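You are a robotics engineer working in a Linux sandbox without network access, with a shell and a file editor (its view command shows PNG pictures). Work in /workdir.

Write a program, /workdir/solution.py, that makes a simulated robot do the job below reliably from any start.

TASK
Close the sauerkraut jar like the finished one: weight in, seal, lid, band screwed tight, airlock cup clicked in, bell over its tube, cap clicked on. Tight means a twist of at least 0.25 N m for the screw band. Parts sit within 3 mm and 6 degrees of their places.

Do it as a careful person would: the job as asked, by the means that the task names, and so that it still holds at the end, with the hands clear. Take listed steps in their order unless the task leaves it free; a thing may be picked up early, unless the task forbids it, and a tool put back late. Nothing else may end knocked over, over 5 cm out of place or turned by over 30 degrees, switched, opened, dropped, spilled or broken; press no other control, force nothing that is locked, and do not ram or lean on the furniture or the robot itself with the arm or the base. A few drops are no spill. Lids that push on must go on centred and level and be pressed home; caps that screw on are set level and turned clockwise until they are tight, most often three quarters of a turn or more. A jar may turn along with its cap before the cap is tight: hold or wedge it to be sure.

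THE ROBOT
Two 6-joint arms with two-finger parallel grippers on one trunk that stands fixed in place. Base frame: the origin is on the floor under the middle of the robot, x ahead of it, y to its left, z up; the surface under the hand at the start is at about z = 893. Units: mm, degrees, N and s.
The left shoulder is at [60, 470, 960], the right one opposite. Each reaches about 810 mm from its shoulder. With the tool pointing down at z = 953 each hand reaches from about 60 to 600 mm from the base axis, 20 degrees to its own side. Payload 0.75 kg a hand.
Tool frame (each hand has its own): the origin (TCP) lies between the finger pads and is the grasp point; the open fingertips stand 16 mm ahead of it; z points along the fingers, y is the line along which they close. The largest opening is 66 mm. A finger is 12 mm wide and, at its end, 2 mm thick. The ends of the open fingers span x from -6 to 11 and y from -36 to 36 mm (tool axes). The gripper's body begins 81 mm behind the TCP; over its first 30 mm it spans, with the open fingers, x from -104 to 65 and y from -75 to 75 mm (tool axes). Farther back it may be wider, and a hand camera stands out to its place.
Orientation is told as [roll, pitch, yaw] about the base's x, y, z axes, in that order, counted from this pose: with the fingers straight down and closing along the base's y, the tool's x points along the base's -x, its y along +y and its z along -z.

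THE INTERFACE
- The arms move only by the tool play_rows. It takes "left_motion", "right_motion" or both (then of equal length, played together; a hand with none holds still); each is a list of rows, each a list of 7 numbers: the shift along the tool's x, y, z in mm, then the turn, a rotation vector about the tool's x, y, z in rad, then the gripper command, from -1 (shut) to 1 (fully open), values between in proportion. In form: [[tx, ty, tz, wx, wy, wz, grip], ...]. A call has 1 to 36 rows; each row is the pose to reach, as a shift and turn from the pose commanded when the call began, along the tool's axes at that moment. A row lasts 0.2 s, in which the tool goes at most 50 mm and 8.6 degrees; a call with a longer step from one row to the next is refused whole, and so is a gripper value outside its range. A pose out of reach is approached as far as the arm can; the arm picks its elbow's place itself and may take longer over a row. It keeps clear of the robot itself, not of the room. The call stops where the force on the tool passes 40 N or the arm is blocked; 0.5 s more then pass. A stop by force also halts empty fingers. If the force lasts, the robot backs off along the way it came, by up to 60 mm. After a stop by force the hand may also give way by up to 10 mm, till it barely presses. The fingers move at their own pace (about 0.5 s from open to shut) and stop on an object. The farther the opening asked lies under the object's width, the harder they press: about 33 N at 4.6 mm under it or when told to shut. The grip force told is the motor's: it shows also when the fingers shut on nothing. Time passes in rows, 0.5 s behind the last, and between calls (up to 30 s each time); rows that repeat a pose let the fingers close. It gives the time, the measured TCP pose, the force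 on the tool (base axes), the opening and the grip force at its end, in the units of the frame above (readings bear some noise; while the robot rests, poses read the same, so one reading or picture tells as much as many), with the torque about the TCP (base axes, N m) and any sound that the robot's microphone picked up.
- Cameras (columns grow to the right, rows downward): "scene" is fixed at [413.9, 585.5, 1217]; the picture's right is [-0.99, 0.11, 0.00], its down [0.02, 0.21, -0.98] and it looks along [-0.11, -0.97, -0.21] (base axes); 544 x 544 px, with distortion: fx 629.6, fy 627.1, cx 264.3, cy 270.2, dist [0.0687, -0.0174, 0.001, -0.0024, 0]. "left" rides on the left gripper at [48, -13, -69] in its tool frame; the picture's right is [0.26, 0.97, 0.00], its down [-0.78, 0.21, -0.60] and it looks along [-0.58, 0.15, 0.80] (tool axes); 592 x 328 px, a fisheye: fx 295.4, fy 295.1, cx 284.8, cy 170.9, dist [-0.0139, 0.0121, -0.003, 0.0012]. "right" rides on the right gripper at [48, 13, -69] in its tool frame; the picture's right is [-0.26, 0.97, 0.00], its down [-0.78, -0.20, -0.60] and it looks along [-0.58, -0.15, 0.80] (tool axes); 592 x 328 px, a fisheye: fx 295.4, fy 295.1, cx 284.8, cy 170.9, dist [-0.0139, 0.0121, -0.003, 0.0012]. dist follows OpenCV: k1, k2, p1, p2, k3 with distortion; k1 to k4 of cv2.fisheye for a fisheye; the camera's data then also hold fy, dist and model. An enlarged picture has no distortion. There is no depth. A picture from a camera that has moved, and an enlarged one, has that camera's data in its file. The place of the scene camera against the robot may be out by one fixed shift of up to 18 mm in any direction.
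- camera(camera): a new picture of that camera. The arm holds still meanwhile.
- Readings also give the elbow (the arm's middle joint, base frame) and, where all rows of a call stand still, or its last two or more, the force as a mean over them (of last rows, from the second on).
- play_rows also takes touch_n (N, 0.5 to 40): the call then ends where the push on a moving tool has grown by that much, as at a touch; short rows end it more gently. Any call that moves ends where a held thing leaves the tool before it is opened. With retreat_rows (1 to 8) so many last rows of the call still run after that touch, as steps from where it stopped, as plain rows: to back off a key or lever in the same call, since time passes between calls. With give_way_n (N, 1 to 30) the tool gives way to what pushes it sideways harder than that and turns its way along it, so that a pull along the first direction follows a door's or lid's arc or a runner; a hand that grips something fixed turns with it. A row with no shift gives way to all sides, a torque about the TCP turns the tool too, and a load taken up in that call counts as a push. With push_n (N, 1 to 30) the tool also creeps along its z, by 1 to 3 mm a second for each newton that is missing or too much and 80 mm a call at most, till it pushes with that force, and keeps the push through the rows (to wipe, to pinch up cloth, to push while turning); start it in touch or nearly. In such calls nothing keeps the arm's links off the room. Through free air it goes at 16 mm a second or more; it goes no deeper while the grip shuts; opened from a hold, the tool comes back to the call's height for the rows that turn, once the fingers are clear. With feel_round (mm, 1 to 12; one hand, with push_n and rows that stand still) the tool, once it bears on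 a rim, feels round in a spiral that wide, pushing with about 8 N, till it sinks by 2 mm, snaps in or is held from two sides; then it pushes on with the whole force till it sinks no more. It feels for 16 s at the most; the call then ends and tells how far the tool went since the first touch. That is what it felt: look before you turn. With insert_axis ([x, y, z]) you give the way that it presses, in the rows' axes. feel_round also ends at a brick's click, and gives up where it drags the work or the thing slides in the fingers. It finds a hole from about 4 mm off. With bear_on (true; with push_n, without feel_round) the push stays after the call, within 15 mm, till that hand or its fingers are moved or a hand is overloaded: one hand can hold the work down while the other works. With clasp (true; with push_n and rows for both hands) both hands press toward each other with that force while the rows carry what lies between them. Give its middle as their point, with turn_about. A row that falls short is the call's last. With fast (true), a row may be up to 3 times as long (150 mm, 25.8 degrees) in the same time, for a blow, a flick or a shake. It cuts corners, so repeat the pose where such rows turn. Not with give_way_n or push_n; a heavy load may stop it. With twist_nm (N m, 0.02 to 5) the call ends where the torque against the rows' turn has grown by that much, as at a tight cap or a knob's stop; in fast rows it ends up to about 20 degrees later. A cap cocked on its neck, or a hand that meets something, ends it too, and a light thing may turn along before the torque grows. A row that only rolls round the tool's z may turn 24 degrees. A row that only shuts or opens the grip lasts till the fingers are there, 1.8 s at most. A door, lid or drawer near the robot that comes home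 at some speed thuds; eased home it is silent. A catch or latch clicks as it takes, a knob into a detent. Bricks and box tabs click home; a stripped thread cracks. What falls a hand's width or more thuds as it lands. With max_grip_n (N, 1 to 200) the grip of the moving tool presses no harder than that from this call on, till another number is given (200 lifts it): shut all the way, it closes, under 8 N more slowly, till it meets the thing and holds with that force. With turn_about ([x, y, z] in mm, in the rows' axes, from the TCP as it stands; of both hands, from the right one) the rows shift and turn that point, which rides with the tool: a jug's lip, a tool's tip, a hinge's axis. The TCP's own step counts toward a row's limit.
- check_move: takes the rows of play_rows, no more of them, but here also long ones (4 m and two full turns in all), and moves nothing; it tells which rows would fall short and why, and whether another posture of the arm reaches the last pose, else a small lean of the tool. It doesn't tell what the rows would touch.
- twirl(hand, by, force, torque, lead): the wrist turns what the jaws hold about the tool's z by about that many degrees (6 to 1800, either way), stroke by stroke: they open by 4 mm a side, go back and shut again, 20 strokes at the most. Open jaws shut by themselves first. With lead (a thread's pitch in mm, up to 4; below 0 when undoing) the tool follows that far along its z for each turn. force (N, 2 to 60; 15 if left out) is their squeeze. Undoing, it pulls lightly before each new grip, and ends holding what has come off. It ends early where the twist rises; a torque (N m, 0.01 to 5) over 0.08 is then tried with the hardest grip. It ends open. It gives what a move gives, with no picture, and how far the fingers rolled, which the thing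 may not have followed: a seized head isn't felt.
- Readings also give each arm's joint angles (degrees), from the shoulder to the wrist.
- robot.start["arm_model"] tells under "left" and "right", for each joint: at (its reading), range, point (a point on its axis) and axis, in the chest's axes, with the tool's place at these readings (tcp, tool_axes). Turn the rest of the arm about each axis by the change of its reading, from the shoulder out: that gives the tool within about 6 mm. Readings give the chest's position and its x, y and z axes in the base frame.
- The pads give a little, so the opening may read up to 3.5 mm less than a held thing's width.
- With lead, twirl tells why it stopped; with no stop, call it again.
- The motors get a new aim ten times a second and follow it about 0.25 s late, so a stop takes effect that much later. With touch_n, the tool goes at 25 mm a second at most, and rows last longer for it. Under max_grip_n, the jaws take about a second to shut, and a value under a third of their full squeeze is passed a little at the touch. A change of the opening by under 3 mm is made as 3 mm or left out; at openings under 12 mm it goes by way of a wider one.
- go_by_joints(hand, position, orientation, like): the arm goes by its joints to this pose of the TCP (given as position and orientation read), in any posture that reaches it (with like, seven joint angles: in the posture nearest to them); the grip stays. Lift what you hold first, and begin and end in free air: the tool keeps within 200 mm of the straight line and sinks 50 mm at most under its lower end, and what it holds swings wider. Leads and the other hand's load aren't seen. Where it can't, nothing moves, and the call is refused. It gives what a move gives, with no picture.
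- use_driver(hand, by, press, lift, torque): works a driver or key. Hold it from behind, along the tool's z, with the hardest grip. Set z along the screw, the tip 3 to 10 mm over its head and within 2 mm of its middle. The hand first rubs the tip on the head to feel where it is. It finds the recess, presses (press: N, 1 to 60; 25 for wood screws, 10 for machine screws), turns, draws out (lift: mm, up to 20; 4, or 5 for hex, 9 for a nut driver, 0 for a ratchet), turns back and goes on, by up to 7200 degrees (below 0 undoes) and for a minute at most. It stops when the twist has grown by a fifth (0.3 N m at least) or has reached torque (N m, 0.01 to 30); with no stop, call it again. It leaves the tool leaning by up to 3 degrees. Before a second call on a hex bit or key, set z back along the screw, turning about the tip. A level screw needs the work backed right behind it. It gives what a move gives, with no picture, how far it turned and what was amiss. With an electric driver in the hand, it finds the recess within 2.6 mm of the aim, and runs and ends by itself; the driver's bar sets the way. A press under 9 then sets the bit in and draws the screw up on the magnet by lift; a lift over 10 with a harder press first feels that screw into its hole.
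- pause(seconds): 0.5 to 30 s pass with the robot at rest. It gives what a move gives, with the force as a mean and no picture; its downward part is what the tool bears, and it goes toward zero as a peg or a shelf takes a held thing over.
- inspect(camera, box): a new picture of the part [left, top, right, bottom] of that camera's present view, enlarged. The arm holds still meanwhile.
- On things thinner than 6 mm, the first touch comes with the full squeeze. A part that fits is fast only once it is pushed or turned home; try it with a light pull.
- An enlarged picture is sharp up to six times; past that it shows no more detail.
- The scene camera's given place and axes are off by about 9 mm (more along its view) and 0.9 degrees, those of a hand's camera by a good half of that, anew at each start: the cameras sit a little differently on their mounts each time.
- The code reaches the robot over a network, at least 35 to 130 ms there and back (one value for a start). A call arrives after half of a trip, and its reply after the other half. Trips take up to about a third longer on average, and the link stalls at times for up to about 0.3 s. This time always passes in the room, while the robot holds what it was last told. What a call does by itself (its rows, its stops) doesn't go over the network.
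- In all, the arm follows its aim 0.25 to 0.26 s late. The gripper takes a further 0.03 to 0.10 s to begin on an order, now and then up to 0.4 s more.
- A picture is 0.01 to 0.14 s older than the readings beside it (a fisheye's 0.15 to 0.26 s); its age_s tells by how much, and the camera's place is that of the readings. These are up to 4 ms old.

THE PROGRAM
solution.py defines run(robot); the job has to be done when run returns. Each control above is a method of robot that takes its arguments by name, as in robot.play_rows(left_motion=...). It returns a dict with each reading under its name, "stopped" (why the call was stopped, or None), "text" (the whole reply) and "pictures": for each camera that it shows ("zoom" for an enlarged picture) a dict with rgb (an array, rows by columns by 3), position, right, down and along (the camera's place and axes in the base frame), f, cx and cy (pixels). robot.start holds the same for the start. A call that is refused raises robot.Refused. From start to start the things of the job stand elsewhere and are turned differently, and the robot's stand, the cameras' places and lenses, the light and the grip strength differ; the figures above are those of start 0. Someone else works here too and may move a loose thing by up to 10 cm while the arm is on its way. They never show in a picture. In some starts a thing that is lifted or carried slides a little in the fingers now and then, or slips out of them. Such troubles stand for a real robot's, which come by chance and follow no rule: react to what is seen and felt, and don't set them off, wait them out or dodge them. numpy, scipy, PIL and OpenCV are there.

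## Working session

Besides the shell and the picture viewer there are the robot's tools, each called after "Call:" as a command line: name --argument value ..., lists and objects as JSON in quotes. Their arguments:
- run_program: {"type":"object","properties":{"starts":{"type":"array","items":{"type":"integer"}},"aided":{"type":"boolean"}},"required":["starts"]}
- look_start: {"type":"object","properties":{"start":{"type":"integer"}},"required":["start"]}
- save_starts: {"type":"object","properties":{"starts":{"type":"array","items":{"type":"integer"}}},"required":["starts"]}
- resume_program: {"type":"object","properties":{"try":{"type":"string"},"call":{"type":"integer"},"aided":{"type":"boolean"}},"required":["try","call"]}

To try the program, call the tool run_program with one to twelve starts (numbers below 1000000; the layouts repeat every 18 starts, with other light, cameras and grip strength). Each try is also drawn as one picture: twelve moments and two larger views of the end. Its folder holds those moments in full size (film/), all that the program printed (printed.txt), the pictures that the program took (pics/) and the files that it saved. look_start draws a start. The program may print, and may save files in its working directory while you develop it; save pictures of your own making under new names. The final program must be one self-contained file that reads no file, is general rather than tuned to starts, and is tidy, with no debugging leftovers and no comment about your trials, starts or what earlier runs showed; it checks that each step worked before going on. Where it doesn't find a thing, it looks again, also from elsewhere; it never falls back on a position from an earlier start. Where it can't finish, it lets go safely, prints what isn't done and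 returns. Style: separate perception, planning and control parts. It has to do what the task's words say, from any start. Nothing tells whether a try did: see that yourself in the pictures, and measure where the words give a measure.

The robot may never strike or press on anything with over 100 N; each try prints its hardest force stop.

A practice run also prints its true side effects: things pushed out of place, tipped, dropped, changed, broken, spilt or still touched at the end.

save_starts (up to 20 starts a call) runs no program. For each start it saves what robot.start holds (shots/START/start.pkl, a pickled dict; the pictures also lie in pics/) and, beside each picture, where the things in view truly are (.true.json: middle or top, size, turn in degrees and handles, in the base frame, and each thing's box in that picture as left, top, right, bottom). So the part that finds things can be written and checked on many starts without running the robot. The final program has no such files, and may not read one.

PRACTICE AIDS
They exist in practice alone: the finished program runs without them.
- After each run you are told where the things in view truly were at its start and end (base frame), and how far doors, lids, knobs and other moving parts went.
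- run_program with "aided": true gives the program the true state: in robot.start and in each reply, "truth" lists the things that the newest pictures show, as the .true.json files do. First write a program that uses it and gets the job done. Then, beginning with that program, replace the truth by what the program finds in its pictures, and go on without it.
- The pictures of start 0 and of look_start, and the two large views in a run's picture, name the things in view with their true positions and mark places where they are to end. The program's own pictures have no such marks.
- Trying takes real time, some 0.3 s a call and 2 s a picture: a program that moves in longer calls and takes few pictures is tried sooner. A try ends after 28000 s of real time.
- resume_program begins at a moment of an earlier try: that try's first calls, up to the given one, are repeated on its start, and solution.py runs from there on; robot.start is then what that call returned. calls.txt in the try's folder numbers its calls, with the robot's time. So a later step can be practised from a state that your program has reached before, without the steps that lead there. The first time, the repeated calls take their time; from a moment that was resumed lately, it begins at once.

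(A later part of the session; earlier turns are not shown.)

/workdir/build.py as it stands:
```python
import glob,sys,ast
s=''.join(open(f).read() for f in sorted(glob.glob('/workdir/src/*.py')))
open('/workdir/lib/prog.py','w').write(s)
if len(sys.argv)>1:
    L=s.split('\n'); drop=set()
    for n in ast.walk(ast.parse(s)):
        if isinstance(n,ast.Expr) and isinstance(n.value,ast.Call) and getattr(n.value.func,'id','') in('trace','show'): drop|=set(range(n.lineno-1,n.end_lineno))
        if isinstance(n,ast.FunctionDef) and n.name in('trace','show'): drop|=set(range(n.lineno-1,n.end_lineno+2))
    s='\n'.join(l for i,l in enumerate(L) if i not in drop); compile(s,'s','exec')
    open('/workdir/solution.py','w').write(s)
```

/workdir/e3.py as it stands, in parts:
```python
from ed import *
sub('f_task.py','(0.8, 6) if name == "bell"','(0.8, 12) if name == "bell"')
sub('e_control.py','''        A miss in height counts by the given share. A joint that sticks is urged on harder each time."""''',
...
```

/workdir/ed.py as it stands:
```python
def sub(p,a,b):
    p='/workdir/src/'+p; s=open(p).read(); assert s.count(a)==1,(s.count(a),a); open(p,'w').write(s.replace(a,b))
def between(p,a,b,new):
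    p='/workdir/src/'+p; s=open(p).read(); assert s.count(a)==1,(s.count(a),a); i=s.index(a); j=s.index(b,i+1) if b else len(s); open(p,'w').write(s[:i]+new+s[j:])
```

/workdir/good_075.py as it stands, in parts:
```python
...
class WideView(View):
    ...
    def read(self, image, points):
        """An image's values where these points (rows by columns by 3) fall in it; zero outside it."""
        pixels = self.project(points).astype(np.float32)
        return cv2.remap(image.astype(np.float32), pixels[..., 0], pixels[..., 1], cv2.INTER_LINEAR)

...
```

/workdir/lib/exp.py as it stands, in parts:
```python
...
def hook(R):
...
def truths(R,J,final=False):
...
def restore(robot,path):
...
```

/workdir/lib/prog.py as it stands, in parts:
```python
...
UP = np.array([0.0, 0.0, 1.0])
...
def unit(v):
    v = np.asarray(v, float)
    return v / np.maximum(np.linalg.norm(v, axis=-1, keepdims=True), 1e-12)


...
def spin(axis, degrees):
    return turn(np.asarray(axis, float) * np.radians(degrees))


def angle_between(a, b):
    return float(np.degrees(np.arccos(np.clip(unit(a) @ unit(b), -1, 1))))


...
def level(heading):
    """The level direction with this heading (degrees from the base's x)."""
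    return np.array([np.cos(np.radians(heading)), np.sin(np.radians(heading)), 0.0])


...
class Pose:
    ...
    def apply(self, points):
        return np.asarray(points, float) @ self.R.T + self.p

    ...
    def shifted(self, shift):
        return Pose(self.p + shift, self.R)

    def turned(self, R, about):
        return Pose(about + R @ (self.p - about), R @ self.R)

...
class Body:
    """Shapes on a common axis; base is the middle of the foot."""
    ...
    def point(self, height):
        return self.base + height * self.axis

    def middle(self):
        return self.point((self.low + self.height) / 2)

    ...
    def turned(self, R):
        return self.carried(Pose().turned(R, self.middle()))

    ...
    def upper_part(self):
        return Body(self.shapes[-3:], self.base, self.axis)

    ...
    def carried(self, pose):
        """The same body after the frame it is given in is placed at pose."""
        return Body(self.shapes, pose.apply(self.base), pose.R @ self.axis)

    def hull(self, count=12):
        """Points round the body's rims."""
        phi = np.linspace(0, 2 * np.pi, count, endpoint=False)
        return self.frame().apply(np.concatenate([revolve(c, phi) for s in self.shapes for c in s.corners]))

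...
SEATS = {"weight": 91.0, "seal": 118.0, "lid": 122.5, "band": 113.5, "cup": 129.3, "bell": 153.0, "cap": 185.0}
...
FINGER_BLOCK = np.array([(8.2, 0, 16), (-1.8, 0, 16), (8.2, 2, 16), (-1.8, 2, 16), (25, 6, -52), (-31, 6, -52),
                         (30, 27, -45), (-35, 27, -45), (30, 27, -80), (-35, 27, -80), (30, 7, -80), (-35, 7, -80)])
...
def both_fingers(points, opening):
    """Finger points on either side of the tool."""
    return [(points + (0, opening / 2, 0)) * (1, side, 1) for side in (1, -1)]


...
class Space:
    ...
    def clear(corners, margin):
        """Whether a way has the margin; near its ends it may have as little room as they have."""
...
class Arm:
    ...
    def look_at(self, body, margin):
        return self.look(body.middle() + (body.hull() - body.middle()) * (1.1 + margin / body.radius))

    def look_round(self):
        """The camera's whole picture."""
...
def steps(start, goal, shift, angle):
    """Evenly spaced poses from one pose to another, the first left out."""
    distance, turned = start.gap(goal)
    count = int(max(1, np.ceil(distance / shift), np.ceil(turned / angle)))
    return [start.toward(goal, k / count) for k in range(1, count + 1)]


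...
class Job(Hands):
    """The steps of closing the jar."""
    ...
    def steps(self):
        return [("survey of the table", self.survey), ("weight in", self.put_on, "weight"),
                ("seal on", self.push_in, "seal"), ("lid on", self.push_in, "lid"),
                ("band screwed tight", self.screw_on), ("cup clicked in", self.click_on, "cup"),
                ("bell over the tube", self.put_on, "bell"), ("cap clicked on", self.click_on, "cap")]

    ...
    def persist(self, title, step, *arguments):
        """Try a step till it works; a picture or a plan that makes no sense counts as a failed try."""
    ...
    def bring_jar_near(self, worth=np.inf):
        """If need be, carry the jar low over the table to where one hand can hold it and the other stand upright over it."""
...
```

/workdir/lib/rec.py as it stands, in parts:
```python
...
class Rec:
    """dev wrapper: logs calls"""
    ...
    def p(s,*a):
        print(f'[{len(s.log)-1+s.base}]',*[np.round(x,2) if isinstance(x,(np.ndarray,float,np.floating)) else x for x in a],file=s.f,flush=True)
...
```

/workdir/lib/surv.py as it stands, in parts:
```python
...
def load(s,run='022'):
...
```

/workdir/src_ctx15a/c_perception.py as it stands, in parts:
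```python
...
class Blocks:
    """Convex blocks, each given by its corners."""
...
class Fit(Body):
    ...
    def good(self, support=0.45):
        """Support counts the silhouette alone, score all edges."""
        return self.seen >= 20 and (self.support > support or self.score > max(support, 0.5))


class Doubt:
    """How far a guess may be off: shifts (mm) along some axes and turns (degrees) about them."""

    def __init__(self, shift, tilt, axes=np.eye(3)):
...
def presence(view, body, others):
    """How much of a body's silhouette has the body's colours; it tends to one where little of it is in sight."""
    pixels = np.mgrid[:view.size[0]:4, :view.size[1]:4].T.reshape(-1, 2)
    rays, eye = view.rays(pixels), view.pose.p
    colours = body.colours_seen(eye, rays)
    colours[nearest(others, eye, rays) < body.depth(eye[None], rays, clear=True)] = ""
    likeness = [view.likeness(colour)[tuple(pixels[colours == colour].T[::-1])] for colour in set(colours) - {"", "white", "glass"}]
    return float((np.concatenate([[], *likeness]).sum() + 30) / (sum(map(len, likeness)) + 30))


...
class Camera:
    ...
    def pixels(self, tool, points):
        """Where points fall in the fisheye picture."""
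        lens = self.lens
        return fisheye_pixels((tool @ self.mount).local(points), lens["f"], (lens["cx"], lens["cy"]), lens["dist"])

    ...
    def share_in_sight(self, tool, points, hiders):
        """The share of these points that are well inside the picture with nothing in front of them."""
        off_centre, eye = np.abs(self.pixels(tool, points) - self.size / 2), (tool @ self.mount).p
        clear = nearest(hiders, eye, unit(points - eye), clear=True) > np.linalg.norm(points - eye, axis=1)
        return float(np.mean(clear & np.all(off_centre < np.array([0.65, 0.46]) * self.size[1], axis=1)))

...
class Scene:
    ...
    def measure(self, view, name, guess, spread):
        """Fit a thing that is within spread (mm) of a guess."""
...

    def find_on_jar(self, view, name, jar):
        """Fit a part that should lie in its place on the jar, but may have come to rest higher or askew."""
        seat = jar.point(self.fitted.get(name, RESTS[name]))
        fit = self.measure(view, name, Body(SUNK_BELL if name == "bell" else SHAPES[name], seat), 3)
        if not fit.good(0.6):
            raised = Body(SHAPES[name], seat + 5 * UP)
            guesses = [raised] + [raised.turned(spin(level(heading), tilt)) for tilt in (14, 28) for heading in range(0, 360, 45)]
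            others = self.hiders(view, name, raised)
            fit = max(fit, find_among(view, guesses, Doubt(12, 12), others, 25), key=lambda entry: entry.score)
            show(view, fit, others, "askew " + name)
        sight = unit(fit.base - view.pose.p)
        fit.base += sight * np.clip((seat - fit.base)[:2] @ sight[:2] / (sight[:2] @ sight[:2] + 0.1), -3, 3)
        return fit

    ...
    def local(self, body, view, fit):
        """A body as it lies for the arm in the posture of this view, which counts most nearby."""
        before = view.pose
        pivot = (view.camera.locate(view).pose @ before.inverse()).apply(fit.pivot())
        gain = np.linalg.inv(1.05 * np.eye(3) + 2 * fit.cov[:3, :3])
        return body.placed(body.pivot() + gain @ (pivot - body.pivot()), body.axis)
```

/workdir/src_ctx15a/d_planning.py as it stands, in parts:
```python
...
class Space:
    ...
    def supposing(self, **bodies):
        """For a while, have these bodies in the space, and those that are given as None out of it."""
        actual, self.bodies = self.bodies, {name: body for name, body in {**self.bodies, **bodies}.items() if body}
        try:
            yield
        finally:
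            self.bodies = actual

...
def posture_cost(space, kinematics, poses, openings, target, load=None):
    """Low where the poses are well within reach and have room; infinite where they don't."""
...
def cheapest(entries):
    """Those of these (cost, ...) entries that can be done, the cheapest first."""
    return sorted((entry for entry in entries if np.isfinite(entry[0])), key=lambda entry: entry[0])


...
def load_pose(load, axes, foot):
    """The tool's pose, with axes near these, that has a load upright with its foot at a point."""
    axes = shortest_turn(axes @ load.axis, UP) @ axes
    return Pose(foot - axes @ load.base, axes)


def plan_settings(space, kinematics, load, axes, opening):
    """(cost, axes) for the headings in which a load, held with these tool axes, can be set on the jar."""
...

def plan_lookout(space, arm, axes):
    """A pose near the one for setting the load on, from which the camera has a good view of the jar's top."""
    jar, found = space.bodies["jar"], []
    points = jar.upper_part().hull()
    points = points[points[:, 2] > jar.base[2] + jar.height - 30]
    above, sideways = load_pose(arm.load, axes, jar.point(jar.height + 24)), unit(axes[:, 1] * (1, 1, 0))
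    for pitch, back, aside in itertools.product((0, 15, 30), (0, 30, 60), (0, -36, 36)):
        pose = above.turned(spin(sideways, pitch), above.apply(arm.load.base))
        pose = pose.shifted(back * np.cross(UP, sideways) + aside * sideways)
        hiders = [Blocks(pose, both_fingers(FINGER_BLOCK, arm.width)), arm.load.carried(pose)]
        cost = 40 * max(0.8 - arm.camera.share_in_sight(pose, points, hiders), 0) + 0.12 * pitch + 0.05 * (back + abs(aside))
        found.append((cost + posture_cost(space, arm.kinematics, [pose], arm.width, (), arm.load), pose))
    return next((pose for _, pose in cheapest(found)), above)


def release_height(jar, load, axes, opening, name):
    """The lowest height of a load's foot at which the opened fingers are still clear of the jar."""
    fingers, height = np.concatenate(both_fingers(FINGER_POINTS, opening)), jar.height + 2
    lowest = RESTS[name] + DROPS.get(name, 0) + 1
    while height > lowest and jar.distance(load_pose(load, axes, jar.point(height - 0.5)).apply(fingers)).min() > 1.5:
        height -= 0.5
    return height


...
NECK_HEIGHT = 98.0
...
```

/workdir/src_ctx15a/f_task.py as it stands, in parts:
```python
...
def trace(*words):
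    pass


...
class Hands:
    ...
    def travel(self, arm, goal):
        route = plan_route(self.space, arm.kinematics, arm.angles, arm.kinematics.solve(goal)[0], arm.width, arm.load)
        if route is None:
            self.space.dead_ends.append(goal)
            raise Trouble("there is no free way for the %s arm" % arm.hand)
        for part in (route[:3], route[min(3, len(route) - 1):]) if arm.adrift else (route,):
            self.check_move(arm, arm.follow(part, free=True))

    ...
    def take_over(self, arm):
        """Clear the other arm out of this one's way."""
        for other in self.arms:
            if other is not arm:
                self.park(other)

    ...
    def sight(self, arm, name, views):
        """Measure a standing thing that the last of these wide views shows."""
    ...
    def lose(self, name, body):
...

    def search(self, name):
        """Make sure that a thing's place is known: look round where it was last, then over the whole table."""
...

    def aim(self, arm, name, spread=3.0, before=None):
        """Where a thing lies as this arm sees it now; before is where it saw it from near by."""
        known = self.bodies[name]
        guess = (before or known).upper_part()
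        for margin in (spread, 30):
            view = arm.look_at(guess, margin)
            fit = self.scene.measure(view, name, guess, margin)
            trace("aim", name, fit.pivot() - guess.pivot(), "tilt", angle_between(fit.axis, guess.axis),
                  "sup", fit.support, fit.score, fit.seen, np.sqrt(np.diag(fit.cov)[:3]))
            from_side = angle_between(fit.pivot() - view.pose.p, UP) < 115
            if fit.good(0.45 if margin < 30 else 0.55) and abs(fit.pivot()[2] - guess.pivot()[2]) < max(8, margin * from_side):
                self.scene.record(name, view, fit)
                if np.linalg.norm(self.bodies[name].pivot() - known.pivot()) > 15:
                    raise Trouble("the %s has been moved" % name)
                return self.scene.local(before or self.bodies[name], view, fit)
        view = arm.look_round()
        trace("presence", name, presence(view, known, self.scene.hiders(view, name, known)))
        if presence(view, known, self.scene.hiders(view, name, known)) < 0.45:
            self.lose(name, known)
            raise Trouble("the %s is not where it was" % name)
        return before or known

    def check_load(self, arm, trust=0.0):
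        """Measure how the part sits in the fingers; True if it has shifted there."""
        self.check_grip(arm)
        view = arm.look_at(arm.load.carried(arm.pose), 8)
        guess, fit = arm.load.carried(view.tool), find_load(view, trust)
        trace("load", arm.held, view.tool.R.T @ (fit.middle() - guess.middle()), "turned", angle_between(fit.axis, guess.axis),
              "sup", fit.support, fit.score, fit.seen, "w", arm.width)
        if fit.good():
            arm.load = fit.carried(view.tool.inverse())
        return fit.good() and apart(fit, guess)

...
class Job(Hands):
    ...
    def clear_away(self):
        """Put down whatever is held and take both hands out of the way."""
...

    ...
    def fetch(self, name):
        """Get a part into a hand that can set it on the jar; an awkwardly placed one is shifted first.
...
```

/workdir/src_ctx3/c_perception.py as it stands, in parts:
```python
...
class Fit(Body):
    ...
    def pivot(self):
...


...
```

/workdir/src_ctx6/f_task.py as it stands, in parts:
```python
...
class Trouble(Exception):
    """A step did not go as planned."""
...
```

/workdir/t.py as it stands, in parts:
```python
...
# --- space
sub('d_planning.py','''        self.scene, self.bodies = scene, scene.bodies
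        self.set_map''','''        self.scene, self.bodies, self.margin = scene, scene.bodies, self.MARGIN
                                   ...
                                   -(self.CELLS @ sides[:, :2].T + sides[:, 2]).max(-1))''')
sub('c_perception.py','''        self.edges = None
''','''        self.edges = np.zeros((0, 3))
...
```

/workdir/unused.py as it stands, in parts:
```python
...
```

```bash
cd /workdir && python3 - <<'EOF'
from ed import *
sub('c_perception.py','''    """How much of a body's silhouette has the body's colours; it tends to one where little of it is in sight."""
''','''    """How much of a body's silhouette has the body's colours; it tends to one where little of it is in sight.

    A clear part counts only where the body has no other."""
''')
sub('c_perception.py','''    likeness = [view.likeness(colour)[tuple(pixels[colours == colour].T[::-1])] for colour in set(colours) - {"", "white", "glass"}]
''','''    telling = set(colours) - {"", "white", "glass"} - ({"ice"} if len(body.shapes) > 1 else set())
    likeness = [view.likeness(colour)[tuple(pixels[colours == colour].T[::-1])] for colour in telling]
''')
sub('c_perception.py','''        return self.seen >= 20 and (self.support > support or self.score > max(support, 0.5))
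''','''        return self.seen >= 20 and (self.support > support or self.score > max(support, 0.5))

    def hints_at(self, guess):
        """Whether a fit, though too weak to measure by, speaks for its guess."""
        return self.support > 0.22 and self.score > 0.3 and np.linalg.norm(self.pivot() - guess.pivot()) < 5
''')
sub('c_perception.py','''    def find_on_jar(self, view, name, jar):
''','''    def has_colours(self, view, name, body):
        """Whether a view has a thing's colours where it is thought to be."""
        share = presence(view, body, self.hiders(view, name, body))
        trace("presence", name, share)
        return share > 0.45

    def find_on_jar(self, view, name, jar):
''')
between('f_task.py','''    def aim(self, arm, name, spread=3.0, before=None):''','''    def check_load(''','''    def aim(self, arm, name, spread=3.0, before=None):
        """Where a thing lies as this arm sees it now; before is where it saw it from near by.

        If it can't be measured, its place stands only where the pictures speak for it, or the load has come to hide it."""
        scene, known, fits = self.scene, self.bodies[name], []
        guess = (before or known).upper_part()
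        for margin, support in ((spread, 0.45), (30, 0.55)):
            view = arm.look_at(guess, margin)
            fit = scene.measure(view, name, guess, margin)
            trace("aim", name, fit.pivot() - guess.pivot(), "tilt", angle_between(fit.axis, guess.axis),
                  "sup", fit.support, fit.score, fit.seen, np.sqrt(np.diag(fit.cov)[:3]))
            from_side = angle_between(fit.pivot() - view.pose.p, UP) < 115
            if (fit.good(support) and abs(fit.pivot()[2] - guess.pivot()[2]) < max(8, margin * from_side)
                    and (scene.has_colours(view, name, fit) or fit.good(0.6))):
                scene.record(name, view, fit)
                if np.linalg.norm(self.bodies[name].pivot() - known.pivot()) > 15:
                    raise Trouble("the %s has been moved" % name)
                return scene.local(before or self.bodies[name], view, fit)
            fits.append(fit)
        if (fits[0].hints_at(guess) or before and fits[0].seen < 40) and scene.has_colours(arm.look_round(), name, known):
            return before or known
        self.lose(name, known)
        raise Trouble("the %s is not where it was" % name)

''')
between('d_planning.py','''def plan_lookout(space, arm, axes):''','''def release_height(''','''def plan_lookout(space, arm, axes):
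    """A pose near the one for setting the load on, from which the camera sees the jar's top and some of its neck."""
    jar, found = space.bodies["jar"], []
    points = jar.upper_part().hull()
    heights = points[:, 2] - jar.base[2]
    top, neck = points[heights > jar.height - 30], points[(heights > NECK_HEIGHT) & (heights < SEATS["bell"] - 15)]
    above, sideways = load_pose(arm.load, axes, jar.point(jar.height + 24)), unit(axes[:, 1] * (1, 1, 0))
    for pitch, back, aside in itertools.product((0, 15, 30), (0, 30, 60), (0, -36, 36)):
        pose = above.turned(spin(sideways, pitch), above.apply(arm.load.base))
        pose = pose.shifted(back * np.cross(UP, sideways) + aside * sideways)
        hiders = [Blocks(pose, both_fingers(FINGER_BLOCK, arm.width)), arm.load.carried(pose)]
        unseen = sum(max(share - arm.camera.share_in_sight(pose, part, hiders), 0) for part, share in ((top, 0.8), (neck, 0.5)))
        cost = 40 * unseen + 0.12 * pitch + 0.05 * (back + abs(aside))
        found.append((cost + posture_cost(space, arm.kinematics, [pose], arm.width, (), arm.load), pose))
    return next((pose for _, pose in cheapest(found)), above)


''')
EOF
python3 build.py
cat > lib/t_stale.py <<'EOF'
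from exp import *
import copy
def stale(robot,ck,name,radii=(25,45,70,95)):
    R,J=restore(robot,ck); prog.print=lambda *a:R.p('PRINT',*a)
    arm=J.fetch(name); true=J.bodies['jar']; J.take_over(arm); S=J.scene; marks=dict(S.marks)
    def record(n,view,fit): J.bodies[n]=Body(true.shapes,fit.base)
    S.record=record
    for r,h in [(0,0)]+[(r,h) for r in radii for h in range(0,360,45)]:
        known=Body(true.shapes,true.base+r*level(h+r)); J.bodies['jar']=known
        try:
            s=plan_settings(J.space,arm.kinematics,arm.load,arm.pose.R,arm.width)
            if not s: continue
            with J.space.supposing(real=true):
                J.travel(arm,plan_lookout(J.space,arm,s[0][1]))
        except Trouble as t: R.p('skip',t); continue
        try: out='ACCEPT err %.0f'%np.linalg.norm(J.aim(arm,'jar',8).base-true.base)
        except Trouble as t: out='lost' if 'jar' not in J.bodies else 'moved err %.0f'%np.linalg.norm(J.bodies['jar'].base-true.base)
        R.p('STALE',r,h,out)
    J.bodies['jar']=true; J.clear_away()
EOF
cat > st.py <<'EOF'
import sys,re,glob
f=sorted(glob.glob('runs/*_start%s/out.txt'%sys.argv[1]))[-1]; cur=[]; out=[]
for l in open(f):
    m=re.search(r'aim jar .* sup (\S+) (\S+) (\d+)',l)
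    if m: cur.append('%s/%s'%(m[1],m[2]))
    m=re.search(r'presence jar (\S+)',l)
    if m: cur.append('p'+m[1])
    if 'STALE' in l: out.append(l.split('STALE')[1].strip()+' ('+' '.join(cur)+')'); cur=[]
print(f); print('; '.join(out))
EOF
cat > solution.py <<'EOF'
import sys
sys.path.insert(0,'/workdir/lib')
from t_stale import stale
def run(robot): stale(robot,'076_start149/ck_7.pkl','cap')
EOF
```

```text
(no output)
```

Call:
resume_program --try "076_start149" --call 388 --aided true

```text
start 149: the program ran to its end; ended at 824 s after 100 calls; force stops 0; side effects: none; picture: runs/089_start149/film.png
truly, at the start (base frame, mm): sauerkraut jar middle [460.0, 11.0, 955.0], turned -116.0 degrees; pickle weight middle [306.0, 134.0, 906.0], turned 66.0 degrees; jar seal middle [334.0, 40.0, 898.0], turned 30.0 degrees; airlock lid middle [360.0, -45.0, 904.0], turned 174.0 degrees; airlock bell middle [473.0, -174.0, 908.0], turned 69.0 degrees; screw band middle [439.0, 126.0, 902.0], turned -35.0 degrees; airlock cup middle [613.0, 98.0, 910.0], turned -17.0 degrees; dust cap middle [439.0, -88.0, 899.0], turned 178.0 degrees; airlock stand middle [532.0, 110.0, 903.0], turned -180.0 degrees; waffle iron lid middle [470.0, -348.0, 982.0], turned to -0.0 degrees (shut 0.0, open 100.0); waffle iron dial middle [528.0, -262.0, 929.0], turned to 0.0 degrees (shut 0.0, open 90.0); waffle iron middle [470.0, -365.0, 929.0], turned -180.0 degrees; finished kraut jar middle [620.0, -30.0, 992.0], turned -135.0 degrees; batter jug middle [634.0, -159.0, 943.0], turned 110.0 degrees
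truly, at the end (base frame, mm): sauerkraut jar middle [359.0, 59.0, 955.0], turned -121.0 degrees; pickle weight middle [358.0, 58.0, 996.0], turned 44.0 degrees; airlock lid middle [358.0, 58.0, 1026.0], turned -150.0 degrees; airlock bell middle [357.0, 58.0, 1061.0], turned 171.0 degrees; screw band middle [359.0, 59.0, 1016.0], turned 172.0 degrees; airlock cup middle [358.0, 58.0, 1055.0], turned 64.0 degrees; dust cap middle [429.0, -82.0, 899.0], turned 179.0 degrees; waffle iron lid middle [470.0, -348.0, 982.0], turned to -0.0 degrees (shut 0.0, open 100.0); waffle iron middle [470.0, -365.0, 929.0], turned -180.0 degrees; waffle iron dial middle [528.0, -262.0, 929.0], turned to 0.0 degrees (shut 0.0, open 90.0)
truly, parts that move: waffle iron lid turns from 0 (shut) to 100 (open) degrees: -0 at the start, -0 to -0 on the way, -0 at the end; waffle iron dial turns from 0 (shut) to 90 (open) degrees: 0 at the start, 0 to 0 on the way, 0 at the end; top baking drawer slides from 0 (shut) to 392 (open) mm: 0 at the start, 0 to 0 on the way, 0 at the end; second baking drawer slides from 0 (shut) to 392 (open) mm: 0 at the start, 0 to 0 on the way, 0 at the end
```

```bash
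cd /workdir && cp good_075.py solution.py; python3 st.py 149
```

```text
runs/089_start149/out.txt
0 0 ACCEPT err 1 (0.89/0.56 p0.6); 25 0 lost (0.14/0.17 0.24/0.27); 25 45 lost (0.13/0.26 0.25/0.31); 25 90 lost (0.33/0.27 0.3/0.32); 25 135 moved err 1 (0.17/0.26 0.85/0.58 p0.76); 25 180 moved err 1 (0.38/0.26 0.85/0.58 p0.79); 25 225 moved err 1 (0.28/0.2 0.87/0.61 p0.79); 25 270 moved err 1 (0.06/0.15 0.76/0.55 p0.74); 25 315 moved err 1 (0.06/0.13 0.91/0.5 p0.55); 45 90 lost (0.25/0.29 0.22/0.28); 45 135 moved err 1 (0.31/0.26 0.89/0.61 p0.8); 45 180 lost (0.43/0.18 0.26/0.21); 45 225 moved err 2 (0.16/0.17 0.83/0.54 p0.73); 45 270 lost (0.1/0.13 0.12/0.19); 45 315 lost (0.11/0.17 0.21/0.23); 70 90 lost (0.27/0.28 0.24/0.26); 70 135 lost (0.35/0.18 0.45/0.21); 70 180 lost (0.15/0.17 0.14/0.19); 70 225 lost (0.09/0.14 0.17/0.13); 70 270 lost (0.08/0.08 0.25/0.18); 95 45 lost (0.29/0.37 0.28/0.36); 95 90 lost (0.15/0.22 0.22/0.25); 95 135 lost (0.25/0.17 0.2/0.2); 95 180 lost (0.14/0.1 0.19/0.2); 95 225 lost (0.1/0.06 0.16/0.14)
```

```bash
cd /workdir && cat > lib/t_stale.py <<'EOF'
from exp import *
def test(R,J,name):
    if name in J.MOVE_WORTH: J.bring_jar_near(J.MOVE_WORTH[name])
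    arm=J.fetch(name); true=J.bodies['jar']; J.take_over(arm); S=J.scene; marks=dict(S.marks)
    def record(n,view,fit): J.bodies[n]=Body(true.shapes,fit.base)
    S.record=record
    try:
      for r,h in [(0,0)]+[(r,h) for r in (32,50,80) for h in range(0,360,60)]:
        known=Body(true.shapes,true.base+r*level(h+r)); J.bodies['jar']=known
        try:
            s=plan_settings(J.space,arm.kinematics,arm.load,arm.pose.R,arm.width)
            if not s: continue
            with J.space.supposing(real=true):
                J.travel(arm,plan_lookout(J.space,arm,s[0][1]))
        except Trouble as t:
            R.p('skip',t)
            if not arm.load: break
            continue
        try: out='ACCEPT err %.0f'%np.linalg.norm(J.aim(arm,'jar',8).base-true.base)
        except Trouble as t: out='lost' if 'jar' not in J.bodies else 'moved err %.0f'%np.linalg.norm(J.bodies['jar'].base-true.base)
        R.p('STALE',name,r,h,out)
    finally:
        del S.record; J.bodies['jar']=true; S.marks.update(marks); J.space.dead_ends.clear()
def stale(robot):
    R=Rec(robot); hook(R); J=Job(R); prog.print=lambda *a:R.p('PRINT',*a)
    for k,step in enumerate(J.steps()):
        if k:
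            try: test(R,J,step[2] if len(step)>2 else 'band')
            except Trouble as t: R.p('TESTFAIL',t)
        if not J.persist(*step): break
        truths(R,J)
    J.clear_away(); truths(R,J,True)
EOF
cat > solution.py <<'EOF'
import sys
sys.path.insert(0,'/workdir/lib')
from t_stale import stale
def run(robot): stale(robot)
EOF
cat > st.py <<'EOF'
import sys,re,glob,collections
f=sorted(glob.glob('runs/*_start%s/out.txt'%sys.argv[1]))[-1]; cur=[]; C=collections.Counter(); print(f)
for l in open(f):
    m=re.search(r'aim jar .* sup (\S+) (\S+) (\d+)',l)
    if m: cur.append('%s/%s'%(m[1],m[2]))
    elif 'presence jar' in l: cur.append('p'+l.split()[-1])
    elif 'STALE' in l:
        w=l.split('STALE')[1].split(); C[w[0],w[3]]+=1
        if w[3]=='ACCEPT' or w[1]=='0' or w[3]=='moved' and int(w[5])>8: print(' '.join(w),cur[-5:],l.split()[0])
        cur=[]
    else:
        cur=[]
        if re.search('PRINT|TESTFAIL',l): print(l.strip())
print(dict(C))
EOF
```

```text
(no output)
```

Call:
run_program --starts '[160,154]' --aided true

```text
start 160: the program ran to its end; ended at 1349 s after 820 calls; force stops 0; side effects: none; picture: runs/090_start160/film.png
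truly, at the start (base frame, mm): sauerkraut jar middle [450.0, 5.0, 955.0], turned -135.0 degrees; pickle weight middle [344.0, -33.0, 906.0], turned 85.0 degrees; jar seal middle [358.0, -101.0, 898.0], turned 177.0 degrees; airlock lid middle [477.0, -196.0, 904.0], turned -69.0 degrees; airlock bell middle [393.0, -167.0, 908.0], turned -29.0 degrees; screw band middle [430.0, 129.0, 902.0], turned 180.0 degrees; airlock cup middle [640.0, 147.0, 910.0], turned 88.0 degrees; dust cap middle [478.0, -85.0, 899.0], turned -171.0 degrees; waffle iron lid middle [470.0, -348.0, 982.0], turned to -0.0 degrees (shut 0.0, open 100.0); airlock stand middle [532.0, 110.0, 903.0], turned -180.0 degrees; waffle iron dial middle [528.0, -262.0, 929.0], turned to 0.0 degrees (shut 0.0, open 90.0); waffle iron middle [470.0, -365.0, 929.0], turned -180.0 degrees; finished kraut jar middle [620.0, -30.0, 992.0], turned -135.0 degrees; batter jug middle [634.0, -159.0, 943.0], turned 110.0 degrees
truly, at the end (base frame, mm): sauerkraut jar middle [352.0, -53.0, 955.0], turned -146.0 degrees; pickle weight middle [352.0, -53.0, 996.0], turned 51.0 degrees; jar seal middle [352.0, -53.0, 1016.0], turned -180.0 degrees; airlock lid middle [352.0, -53.0, 1026.0], turned 75.0 degrees; airlock bell middle [352.0, -53.0, 1061.0], turned 14.0 degrees; screw band middle [352.0, -53.0, 1016.0], turned -52.0 degrees; airlock cup middle [352.0, -53.0, 1055.0], turned 103.0 degrees; dust cap middle [352.0, -53.0, 1084.0], turned 166.0 degrees; waffle iron lid middle [470.0, -348.0, 982.0], turned to -0.0 degrees (shut 0.0, open 100.0); waffle iron middle [470.0, -365.0, 929.0], turned -180.0 degrees; waffle iron dial middle [528.0, -262.0, 929.0], turned to 0.0 degrees (shut 0.0, open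 90.0)
truly, parts that move: waffle iron lid turns from 0 (shut) to 100 (open) degrees: -0 at the start, -0 to -0 on the way, -0 at the end; waffle iron dial turns from 0 (shut) to 90 (open) degrees: 0 at the start, 0 to 0 on the way, 0 at the end; top baking drawer slides from 0 (shut) to 392 (open) mm: 0 at the start, 0 to 0 on the way, 0 at the end; vacuum pump knob slides from 0 (shut) to 26 (open) mm: -0 at the start, -0 to -0 on the way, -0 at the end; vacuum canister lid turns from 0 (shut) to 102 (open) degrees: -0 at the start, -0 to -0 on the way, -0 at the end; coffee mill crank turns from 0 (shut) to 360 (open) degrees: -0 at the start, -0 to -0 on the way, -0 at the end; vacuum release button slides from 0 (shut) to 3 (open) mm: -0 at the start, -0 to -0 on the way, -0 at the end

start 154: the program ran to its end; ended at 1457 s after 901 calls; force stops 0; side effects: none; picture: runs/090_start154/film.png
truly, at the start (base frame, mm): sauerkraut jar middle [380.0, 34.0, 955.0], turned -81.0 degrees; pickle weight middle [312.0, 118.0, 906.0], turned -121.0 degrees; jar seal middle [496.0, -176.0, 898.0], turned 155.0 degrees; airlock lid middle [617.0, 68.0, 904.0], turned -172.0 degrees; airlock bell middle [333.0, -102.0, 908.0], turned -73.0 degrees; screw band middle [497.0, -29.0, 902.0], turned 111.0 degrees; airlock cup middle [400.0, 126.0, 910.0], turned 97.0 degrees; dust cap middle [594.0, 140.0, 899.0], turned 171.0 degrees; waffle iron lid middle [470.0, -348.0, 982.0], turned to -0.0 degrees (shut 0.0, open 100.0); airlock stand middle [532.0, 110.0, 903.0], turned -180.0 degrees; waffle iron dial middle [528.0, -262.0, 929.0], turned to 0.0 degrees (shut 0.0, open 90.0); waffle iron middle [470.0, -365.0, 929.0], turned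 -180.0 degrees; finished kraut jar middle [620.0, -30.0, 992.0], turned -135.0 degrees; batter jug middle [634.0, -159.0, 943.0], turned 110.0 degrees
truly, at the end (base frame, mm): sauerkraut jar middle [346.0, 45.0, 955.0], turned -77.0 degrees; pickle weight middle [344.0, 45.0, 996.0], turned -116.0 degrees; airlock lid middle [346.0, 46.0, 1026.0], turned 153.0 degrees; airlock bell middle [346.0, 46.0, 1061.0], turned -94.0 degrees; screw band middle [346.0, 45.0, 1016.0], turned 161.0 degrees; airlock cup middle [346.0, 46.0, 1055.0], turned -100.0 degrees; dust cap middle [346.0, 46.0, 1084.0], turned 113.0 degrees; waffle iron lid middle [470.0, -348.0, 982.0], turned to -0.0 degrees (shut 0.0, open 100.0); waffle iron middle [470.0, -365.0, 929.0], turned -180.0 degrees; waffle iron dial middle [528.0, -262.0, 929.0], turned to 0.0 degrees (shut 0.0, open 90.0)
truly, parts that move: waffle iron lid turns from 0 (shut) to 100 (open) degrees: -0 at the start, -0 to -0 on the way, -0 at the end; waffle iron dial turns from 0 (shut) to 90 (open) degrees: 0 at the start, 0 to 0 on the way, 0 at the end; top baking drawer slides from 0 (shut) to 392 (open) mm: 0 at the start, 0 to 0 on the way, 0 at the end; vacuum pump knob slides from 0 (shut) to 26 (open) mm: -0 at the start, -0 to -0 on the way, -0 at the end; vacuum canister lid turns from 0 (shut) to 102 (open) degrees: -0 at the start, -0 to -0 on the way, -0 at the end; vacuum release button slides from 0 (shut) to 3 (open) mm: -0 at the start, -0 to -0 on the way, -0 at the end; coffee mill crank turns from 0 (shut) to 360 (open) degrees: -0 at the start, -0 to -0 on the way, -0 at the end; second baking drawer slides from 0 (shut) to 392 (open) mm: 0 at the start, 0 to 0 on the way, 0 at the end
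```

```bash
cd /workdir && cp good_075.py solution.py; python3 st.py 160; python3 st.py 154
```

```text
runs/090_start160/out.txt
weight 0 0 ACCEPT err 1 ['0.72/0.73', 'p0.84'] [113]
seal 0 0 ACCEPT err 1 ['0.69/0.56', 'p0.54'] [193]
lid 0 0 ACCEPT err 2 ['0.72/0.71', 'p0.67'] [323]
band 0 0 ACCEPT err 1 ['0.72/0.75', 'p0.95'] [411]
cup 0 0 ACCEPT err 4 ['0.79/0.8', 'p0.65'] [530]
bell 0 0 ACCEPT err 1 ['0.8/0.61', 'p0.72'] [641]
cap 0 0 ACCEPT err 0 ['0.76/0.54', 'p0.67'] [728]
{('weight', 'ACCEPT'): 1, ('weight', 'moved'): 2, ('weight', 'lost'): 13, ('seal', 'ACCEPT'): 1, ('seal', 'lost'): 16, ('lid', 'ACCEPT'): 1, ('lid', 'lost'): 14, ('lid', 'moved'): 4, ('band', 'ACCEPT'): 1, ('band', 'lost'): 14, ('band', 'moved'): 1, ('cup', 'ACCEPT'): 1, ('cup', 'moved'): 6, ('cup', 'lost'): 12, ('bell', 'ACCEPT'): 1, ('bell', 'moved'): 8, ('bell', 'lost'): 10, ('cap', 'ACCEPT'): 1, ('cap', 'lost'): 11, ('cap', 'moved'): 4}
runs/090_start154/out.txt
weight 0 0 ACCEPT err 1 ['0.69/0.76', 'p0.84'] [115]
seal 0 0 ACCEPT err 0 ['0.74/0.72', 'p0.24'] [210]
[253] PRINT seal on: the seal has shifted in the fingers
[260] PRINT seal on: the seal can't be brought to the jar in this grip
lid 0 0 ACCEPT err 0 ['0.77/0.71', 'p0.57'] [332]
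band 0 0 ACCEPT err 1 ['0.55/0.66', 'p0.96'] [421]
band 32 180 moved err 10 ['0.43/0.24', '0.57/0.5', 'p0.72'] [433]
[483] PRINT band screwed tight: the band did not go straight down
[501] PRINT band screwed tight: the band did not go straight down
[615] PRINT cup clicked in: the cup is not where it was
bell 0 0 ACCEPT err 1 ['0.83/0.52', 'p0.56'] [720]
cap 0 0 ACCEPT err 2 ['0.74/0.47', 'p0.35'] [807]
{('weight', 'ACCEPT'): 1, ('weight', 'lost'): 12, ('weight', 'moved'): 3, ('seal', 'ACCEPT'): 1, ('seal', 'lost'): 11, ('seal', 'moved'): 1, ('lid', 'ACCEPT'): 1, ('lid', 'lost'): 17, ('lid', 'moved'): 1, ('band', 'ACCEPT'): 1, ('band', 'moved'): 4, ('band', 'lost'): 11, ('bell', 'ACCEPT'): 1, ('bell', 'lost'): 10, ('bell', 'moved'): 7, ('cap', 'ACCEPT'): 1, ('cap', 'lost'): 13, ('cap', 'moved'): 3}
```

```bash
cd /workdir && cmp good_075.py solution.py && echo same; python3 - <<'EOF'
import re,glob,collections
true=collections.defaultdict(list); wrong=[]
for f in sorted(glob.glob('runs/089*/out.txt')+glob.glob('runs/090*/out.txt')):
    L=open(f).read().split('\n')
    for i,l in enumerate(L):
        m=re.search(r'aim (\w+) .* sup (\S+) (\S+) (\d+)',l)
        if not m: continue
        p=re.search(r'\] presence \w+ (\S+)',L[i+1]); same=p and L[i+1].split()[0]==l.split()[0]
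        nxt=[x for x in L[i+1:i+5] if 'aim' not in x and 'presence' not in x][:1]
        st=nxt and 'STALE' in nxt[0]
        if st:
            w=nxt[0].split('STALE')[1].split()
            if 'lost' in w: wrong.append((max(float(m[2]),float(m[3])),m[2],m[3],p[1] if p else None,w[0]))
        elif same: true[m[1]].append((float(p[1]),float(m[2]),float(m[3])))
        else: print('weak',f[5:17],l[:110])
for k,v in true.items(): print(k,len(v),'lowest presence',sorted(v)[:5],'| weakest',sorted(v,key=lambda e:max(e[1:]))[:3])
print(len(wrong),sorted(wrong,key=lambda e:-e[0])[:10])
EOF
```

```text
same
weak 090_start154 [614] aim cup [  1.22 -11.63   7.96] tilt 2.24 sup 0.18 0.28 132 [0.28 0.95 0.2 ]
weak 090_start154 [615] aim cup [ -6.31 -10.39  26.29] tilt 0.44 sup 0.36 0.38 91 [0.33 1.14 0.14]
cap 6 lowest presence [(0.92, 0.74, 0.81), (0.94, 0.77, 0.84), (0.94, 0.9, 0.93), (0.95, 0.88, 0.92), (0.96, 0.87, 0.91)] | weakest [(0.92, 0.74, 0.81), (0.94, 0.77, 0.84), (0.96, 0.87, 0.91)]
weight 4 lowest presence [(0.77, 0.69, 0.77), (0.77, 0.69, 0.77), (0.99, 0.89, 0.9), (0.99, 0.93, 0.92)] | weakest [(0.77, 0.69, 0.77), (0.77, 0.69, 0.77), (0.99, 0.89, 0.9)]
jar 56 lowest presence [(0.08, 0.98, 0.7), (0.14, 0.65, 0.57), (0.14, 0.92, 0.57), (0.19, 0.75, 0.69), (0.21, 0.81, 0.38)] | weakest [(0.46, 0.54, 0.33), (0.49, 0.56, 0.47), (0.84, 0.41, 0.57)]
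seal 6 lowest presence [(1.0, 0.9, 0.93), (1.0, 0.96, 0.96), (1.0, 0.99, 0.99), (1.0, 1.0, 0.97), (1.0, 1.0, 0.98)] | weakest [(1.0, 0.9, 0.93), (1.0, 0.96, 0.96), (1.0, 0.99, 0.99)]
lid 4 lowest presence [(0.97, 0.87, 0.91), (0.98, 0.88, 0.91), (0.98, 0.96, 0.97), (0.98, 0.98, 0.94)] | weakest [(0.98, 0.88, 0.91), (0.97, 0.87, 0.91), (0.98, 0.96, 0.97)]
band 6 lowest presence [(0.96, 0.77, 0.86), (0.96, 0.78, 0.86), (0.97, 0.88, 0.91), (0.97, 0.9, 0.94), (0.98, 0.89, 0.93)] | weakest [(0.96, 0.77, 0.86), (0.96, 0.78, 0.86), (0.97, 0.88, 0.91)]
cup 9 lowest presence [(0.95, 0.85, 0.73), (0.95, 0.86, 0.73), (0.95, 0.95, 0.76), (0.96, 0.91, 0.73), (0.97, 0.9, 0.82)] | weakest [(0.99, 0.85, 0.72), (0.95, 0.85, 0.73), (0.95, 0.86, 0.73)]
bell 4 lowest presence [(0.96, 0.92, 0.94), (0.97, 0.96, 0.97), (0.97, 0.99, 0.99), (0.98, 0.98, 0.98)] | weakest [(0.96, 0.92, 0.94), (0.97, 0.96, 0.97), (0.98, 0.98, 0.98)]
362 [(0.7, '0.7', '0.58', None, 'weight'), (0.62, '0.62', '0.49', None, 'weight'), (0.54, '0.54', '0.46', None, 'band'), (0.53, '0.44', '0.53', None, 'cup'), (0.52, '0.52', '0.25', None, 'bell'), (0.51, '0.51', '0.51', None, 'weight'), (0.5, '0.46', '0.5', None, 'weight'), (0.49, '0.49', '0.4', None, 'lid'), (0.49, '0.49', '0.39', None, 'lid'), (0.48, '0.48', '0.44', None, 'weight')]
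```

```bash
cd /workdir && python3 - <<'EOF'
from ed import *
between('c_perception.py','''    def has_colours(self, view, name, body):''','''    def find_on_jar(''','')
between('f_task.py','''    def aim(self, arm, name, spread=3.0, before=None):''','''    def check_load(''','''    def aim(self, arm, name, spread=3.0, before=None):
        """Where a thing lies as this arm sees it now; before is where it saw it from near by.

        If it can't be measured, it counts as lost, unless the pictures or a fresh search bear out its place."""
        scene, known, fits = self.scene, self.bodies[name], []
        guess = (before or known).upper_part()
        found_again = np.linalg.norm(self.last_seen.pop(name, np.inf) - known.middle()) < 8
        for margin, support in ((spread, 0.45), (30, 0.55)):
            view = arm.look_at(guess, margin)
            fit = scene.measure(view, name, guess, margin)
            trace("aim", name, fit.pivot() - guess.pivot(), "tilt", angle_between(fit.axis, guess.axis),
                  "sup", fit.support, fit.score, fit.seen, np.sqrt(np.diag(fit.cov)[:3]))
            from_side = angle_between(fit.pivot() - view.pose.p, UP) < 115
            if fit.good(support) and abs(fit.pivot()[2] - guess.pivot()[2]) < max(8, margin * from_side):
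                scene.record(name, view, fit)
                if np.linalg.norm(self.bodies[name].pivot() - known.pivot()) > 15:
                    raise Trouble("the %s has been moved" % name)
                return scene.local(before or self.bodies[name], view, fit)
            fits.append(fit)
        view, hidden = arm.look_round(), before and fits[0].seen < 40
        coloured = presence(view, known, scene.hiders(view, name, known)) > 0.45
        trace("presence", name, presence(view, known, scene.hiders(view, name, known)), found_again)
        if found_again or coloured and (hidden or fits[0].hints_at(guess)):
            return before or known
        self.lose(name, known)
        raise Trouble("the %s is not where it was" % name)

''')
EOF
grep -n "last_seen" src/*.py; sed -n '/grasp cup/,/PRINT cup/p' runs/090_start154/out.txt | head -12 | cut -c1-140; ls runs/090_start154/ov | grep -E "^6(0[5-9]|1[0-9]|2[0-9])" | tr '\n' ' '; grep -E "band" runs/090_start154/out.txt | grep -E "lowered|lined|grasp" | cut -c1-120
```

```text
src/f_task.py:22:        self.last_seen = {}
src/f_task.py:140:        self.last_seen[name] = body.middle()
src/f_task.py:146:        if name in self.last_seen:
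src/f_task.py:148:            for arm, pose in plan_overlooks(self.space, self.arms, np.r_[self.last_seen[name][:2], self.scene.table + 20])[:2]:
src/f_task.py:163:        found_again = np.linalg.norm(self.last_seen.pop(name, np.inf) - known.middle()) < 8
src/f_task.py:309:            self.last_seen[name], self.screwed = self.last_seen["jar"], 0.0
[583] grasp cup 2.72 left 12.0
[588] aim cup [-0.85 -1.26  0.16] tilt 0.14 sup 0.96 0.77 161 [0.04 0.05 0.16]
[588] presence cup 0.98
[590] aim cup [-0.13  0.36 -0.32] tilt 0.05 sup 0.98 0.82 176 [0.03 0.05 0.11]
[590] presence cup 0.98
[597] grip 0.67 32.8 9.7
[599] load cup [0.01 0.33 0.03] turned 0.17 sup 0.86 0.81 125 w 32.8
[600] EVENT play_rows [] stopped in row 5 (left hand): the held thing left the tool; the commanded pose is now the measured one
[602] skip the cup slipped out of the fingers
[611] examine left cup [447.5  127.5  910.06] [446.7  129.68 956.18] [-0. -0. -1.] 0.93 0.77 84
[611] staging cup 29.14 [] left 42.0 [512.23  12.8  916.98]
[614] aim cup [  1.22 -11.63   7.96] tilt 2.24 sup 0.18 0.28 132 [0.28 0.95 0.2 ]
611_cup.jpg 614_cup.jpg 615_cup.jpg 623_cup.jpg 626_cup.jpg 628_cup.jpg [402] grasp band 7.5 right 30.0
[476] lined up band [-0.16 -0.35  0.1 ]
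[482] lowered band 120.0 [-0.28  1.21  5.74] 1.1
[495] lined up band [ 0.38  0.72 -0.52]
[500] lowered band 120.0 [ 0.23 -0.94 -0.29] 7.68
[507] grasp band 9.3 right 30.0
[533] lined up band [ 0.18  0.31 -0.19]
[537] lowered band 120.0 [1.32 1.43 0.14] 0.56
```

```bash
cd /workdir && python3 - <<'EOF'
from ed import *
between('f_task.py','''    def aim(self, arm, name, spread=3.0, before=None):''','''    def check_load(''','''    def aim(self, arm, name, spread=3.0, before=None):
        """Where a thing lies as this arm sees it now; before is where it saw it from near by."""
        known, fits = self.bodies[name], []
        guess = (before or known).upper_part()
        for margin, support in ((spread, 0.45), (30, 0.55)):
            view = arm.look_at(guess, margin)
            fit = self.scene.measure(view, name, guess, margin)
            trace("aim", name, fit.pivot() - guess.pivot(), "tilt", angle_between(fit.axis, guess.axis),
                  "sup", fit.support, fit.score, fit.seen, np.sqrt(np.diag(fit.cov)[:3]))
            from_side = angle_between(fit.pivot() - view.pose.p, UP) < 115
            if fit.good(support) and abs(fit.pivot()[2] - guess.pivot()[2]) < max(8, margin * from_side):
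                self.scene.record(name, view, fit)
                self.last_seen.pop(name, None)
                if np.linalg.norm(self.bodies[name].pivot() - known.pivot()) > 15:
                    raise Trouble("the %s has been moved" % name)
                return self.scene.local(before or self.bodies[name], view, fit)
            fits.append(fit)
        self.confirm(arm, name, fits[0].hints_at(guess) or before and fits[0].seen < 40)
        return before or known

    def confirm(self, arm, name, likely):
        """Let the place of a thing that can't be measured stand, or count the thing as lost.

        Its colours have to be there. Unless it is likely to be there anyway, a fresh search has to find it there too."""
        known, view = self.bodies[name], arm.look_round()
        found_again = name in self.last_seen and np.linalg.norm(self.last_seen[name] - known.middle()) < 8
        trace("presence", name, presence(view, known, self.scene.hiders(view, name, known)), bool(likely), found_again)
        if not (likely or found_again) or presence(view, known, self.scene.hiders(view, name, known)) < 0.45:
            self.lose(name, known)
            raise Trouble("the %s is not where it was" % name)

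''')
EOF
python3 build.py; d=runs/090_start154/ov; python3 mont.py /tmp/m.png 6 250 $d/611_cup.jpg $d/614_cup.jpg $d/615_cup.jpg $d/623_cup.jpg $d/626_cup.jpg $d/628_cup.jpg; awk '/PRINT cup/{f=1} f{print; n++} n>9{exit}' runs/090_start154/out.txt | cut -c1-140; sed -n '/def identify/,/def on_table/p' src/c_perception.py
```

```text
[615] PRINT cup clicked in: the cup is not where it was
[623] examine left cup [457.5   52.5  910.07] [457.52  55.34 957.59] [-0. -0. -1.] 1.0 0.75 86
[623] staging cup 24.58 [] left 42.0 [452.54  52.8  916.99]
[626] aim cup [-0.97 -0.48 -1.02] tilt 0.12 sup 0.91 0.73 128 [0.08 0.26 0.11]
[626] presence cup 0.96
[628] aim cup [ 0.08 -0.62 -0.41] tilt 0.16 sup 0.95 0.76 170 [0.05 0.13 0.08]
[628] presence cup 0.95
[638] grip 0.82 33.3 9.2
[640] load cup [-0.92  0.89 -0.45] turned 0.21 sup 0.93 0.78 119 w 33.3
[642] load cup [ 0.   -0.01  0.  ] turned 0.24 sup 0.97 0.74 120 w 33.3
    def identify(self, view, name, place):
        """Fit a thing that rests on the table near a place. The cup lies; a tall part that has fallen may be any way up."""
        standing, tumbled = Body(self.shapes[name], (*place[:2], self.table)).upper_part(), name in self.fallen and name in TALL
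        guesses = [] if name == "cup" else [standing]
        if name == "cup" or tumbled:
            guesses += self.lying_guesses(view, name, place)
        if tumbled:
            guesses.append(standing.turned(spin(level(0), 180)))
        return max((self.measure(view, name, guess, self.leeway(view.camera) + 8) for guess in guesses), key=lambda fit: fit.score)

    def lying_guesses(self, view, name, place):
        """A part on its side near a place, along the line that its colours suggest: one way round and the other."""
        part = Body(SHAPES[name], place)
        ways = [part.placed(place + 0.17 * part.height * level(heading), level(heading)) for heading in range(0, 360, 10)]
        found = [acquire(view, guess, self.hiders(view, name, guess), 25, (1,)) for guess in ways]
        best = int(np.argmax([match for match, _ in found]))
        return [body.carried(Pose((self.table + part.radius - body.base[2]) * UP)) for _, body in (found[best], found[best - 18])]

    def on_table(self, view, fit):
```

View /tmp/m.png

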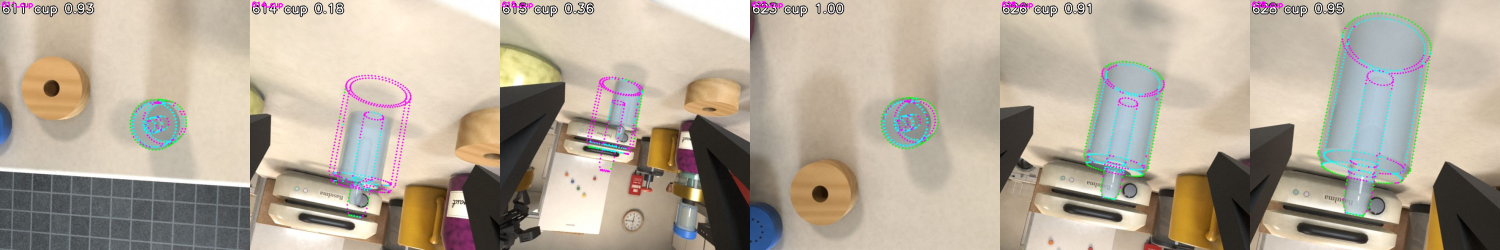

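```bash
cd /workdir && python3 build.py x && python3 unused.py | head; grep -nE "trace|show\(|pickle\.|open\(" solution.py | head; python3 -m py_compile solution.py && wc -l solution.py && cp solution.py cand_091.py && cp -r src src_ctx15b; diff good_075.py solution.py | grep -c '^[<>]'; awk 'length>135' solution.py | wc -l
```

```text
unused var depth clear
2567 lines; longest 139
977:        tilt = 2 * np.trace(fit.cov[3:, 3:]) + np.radians(0.4) ** 2 if upright else 1e6
2566 solution.py
40
2
```

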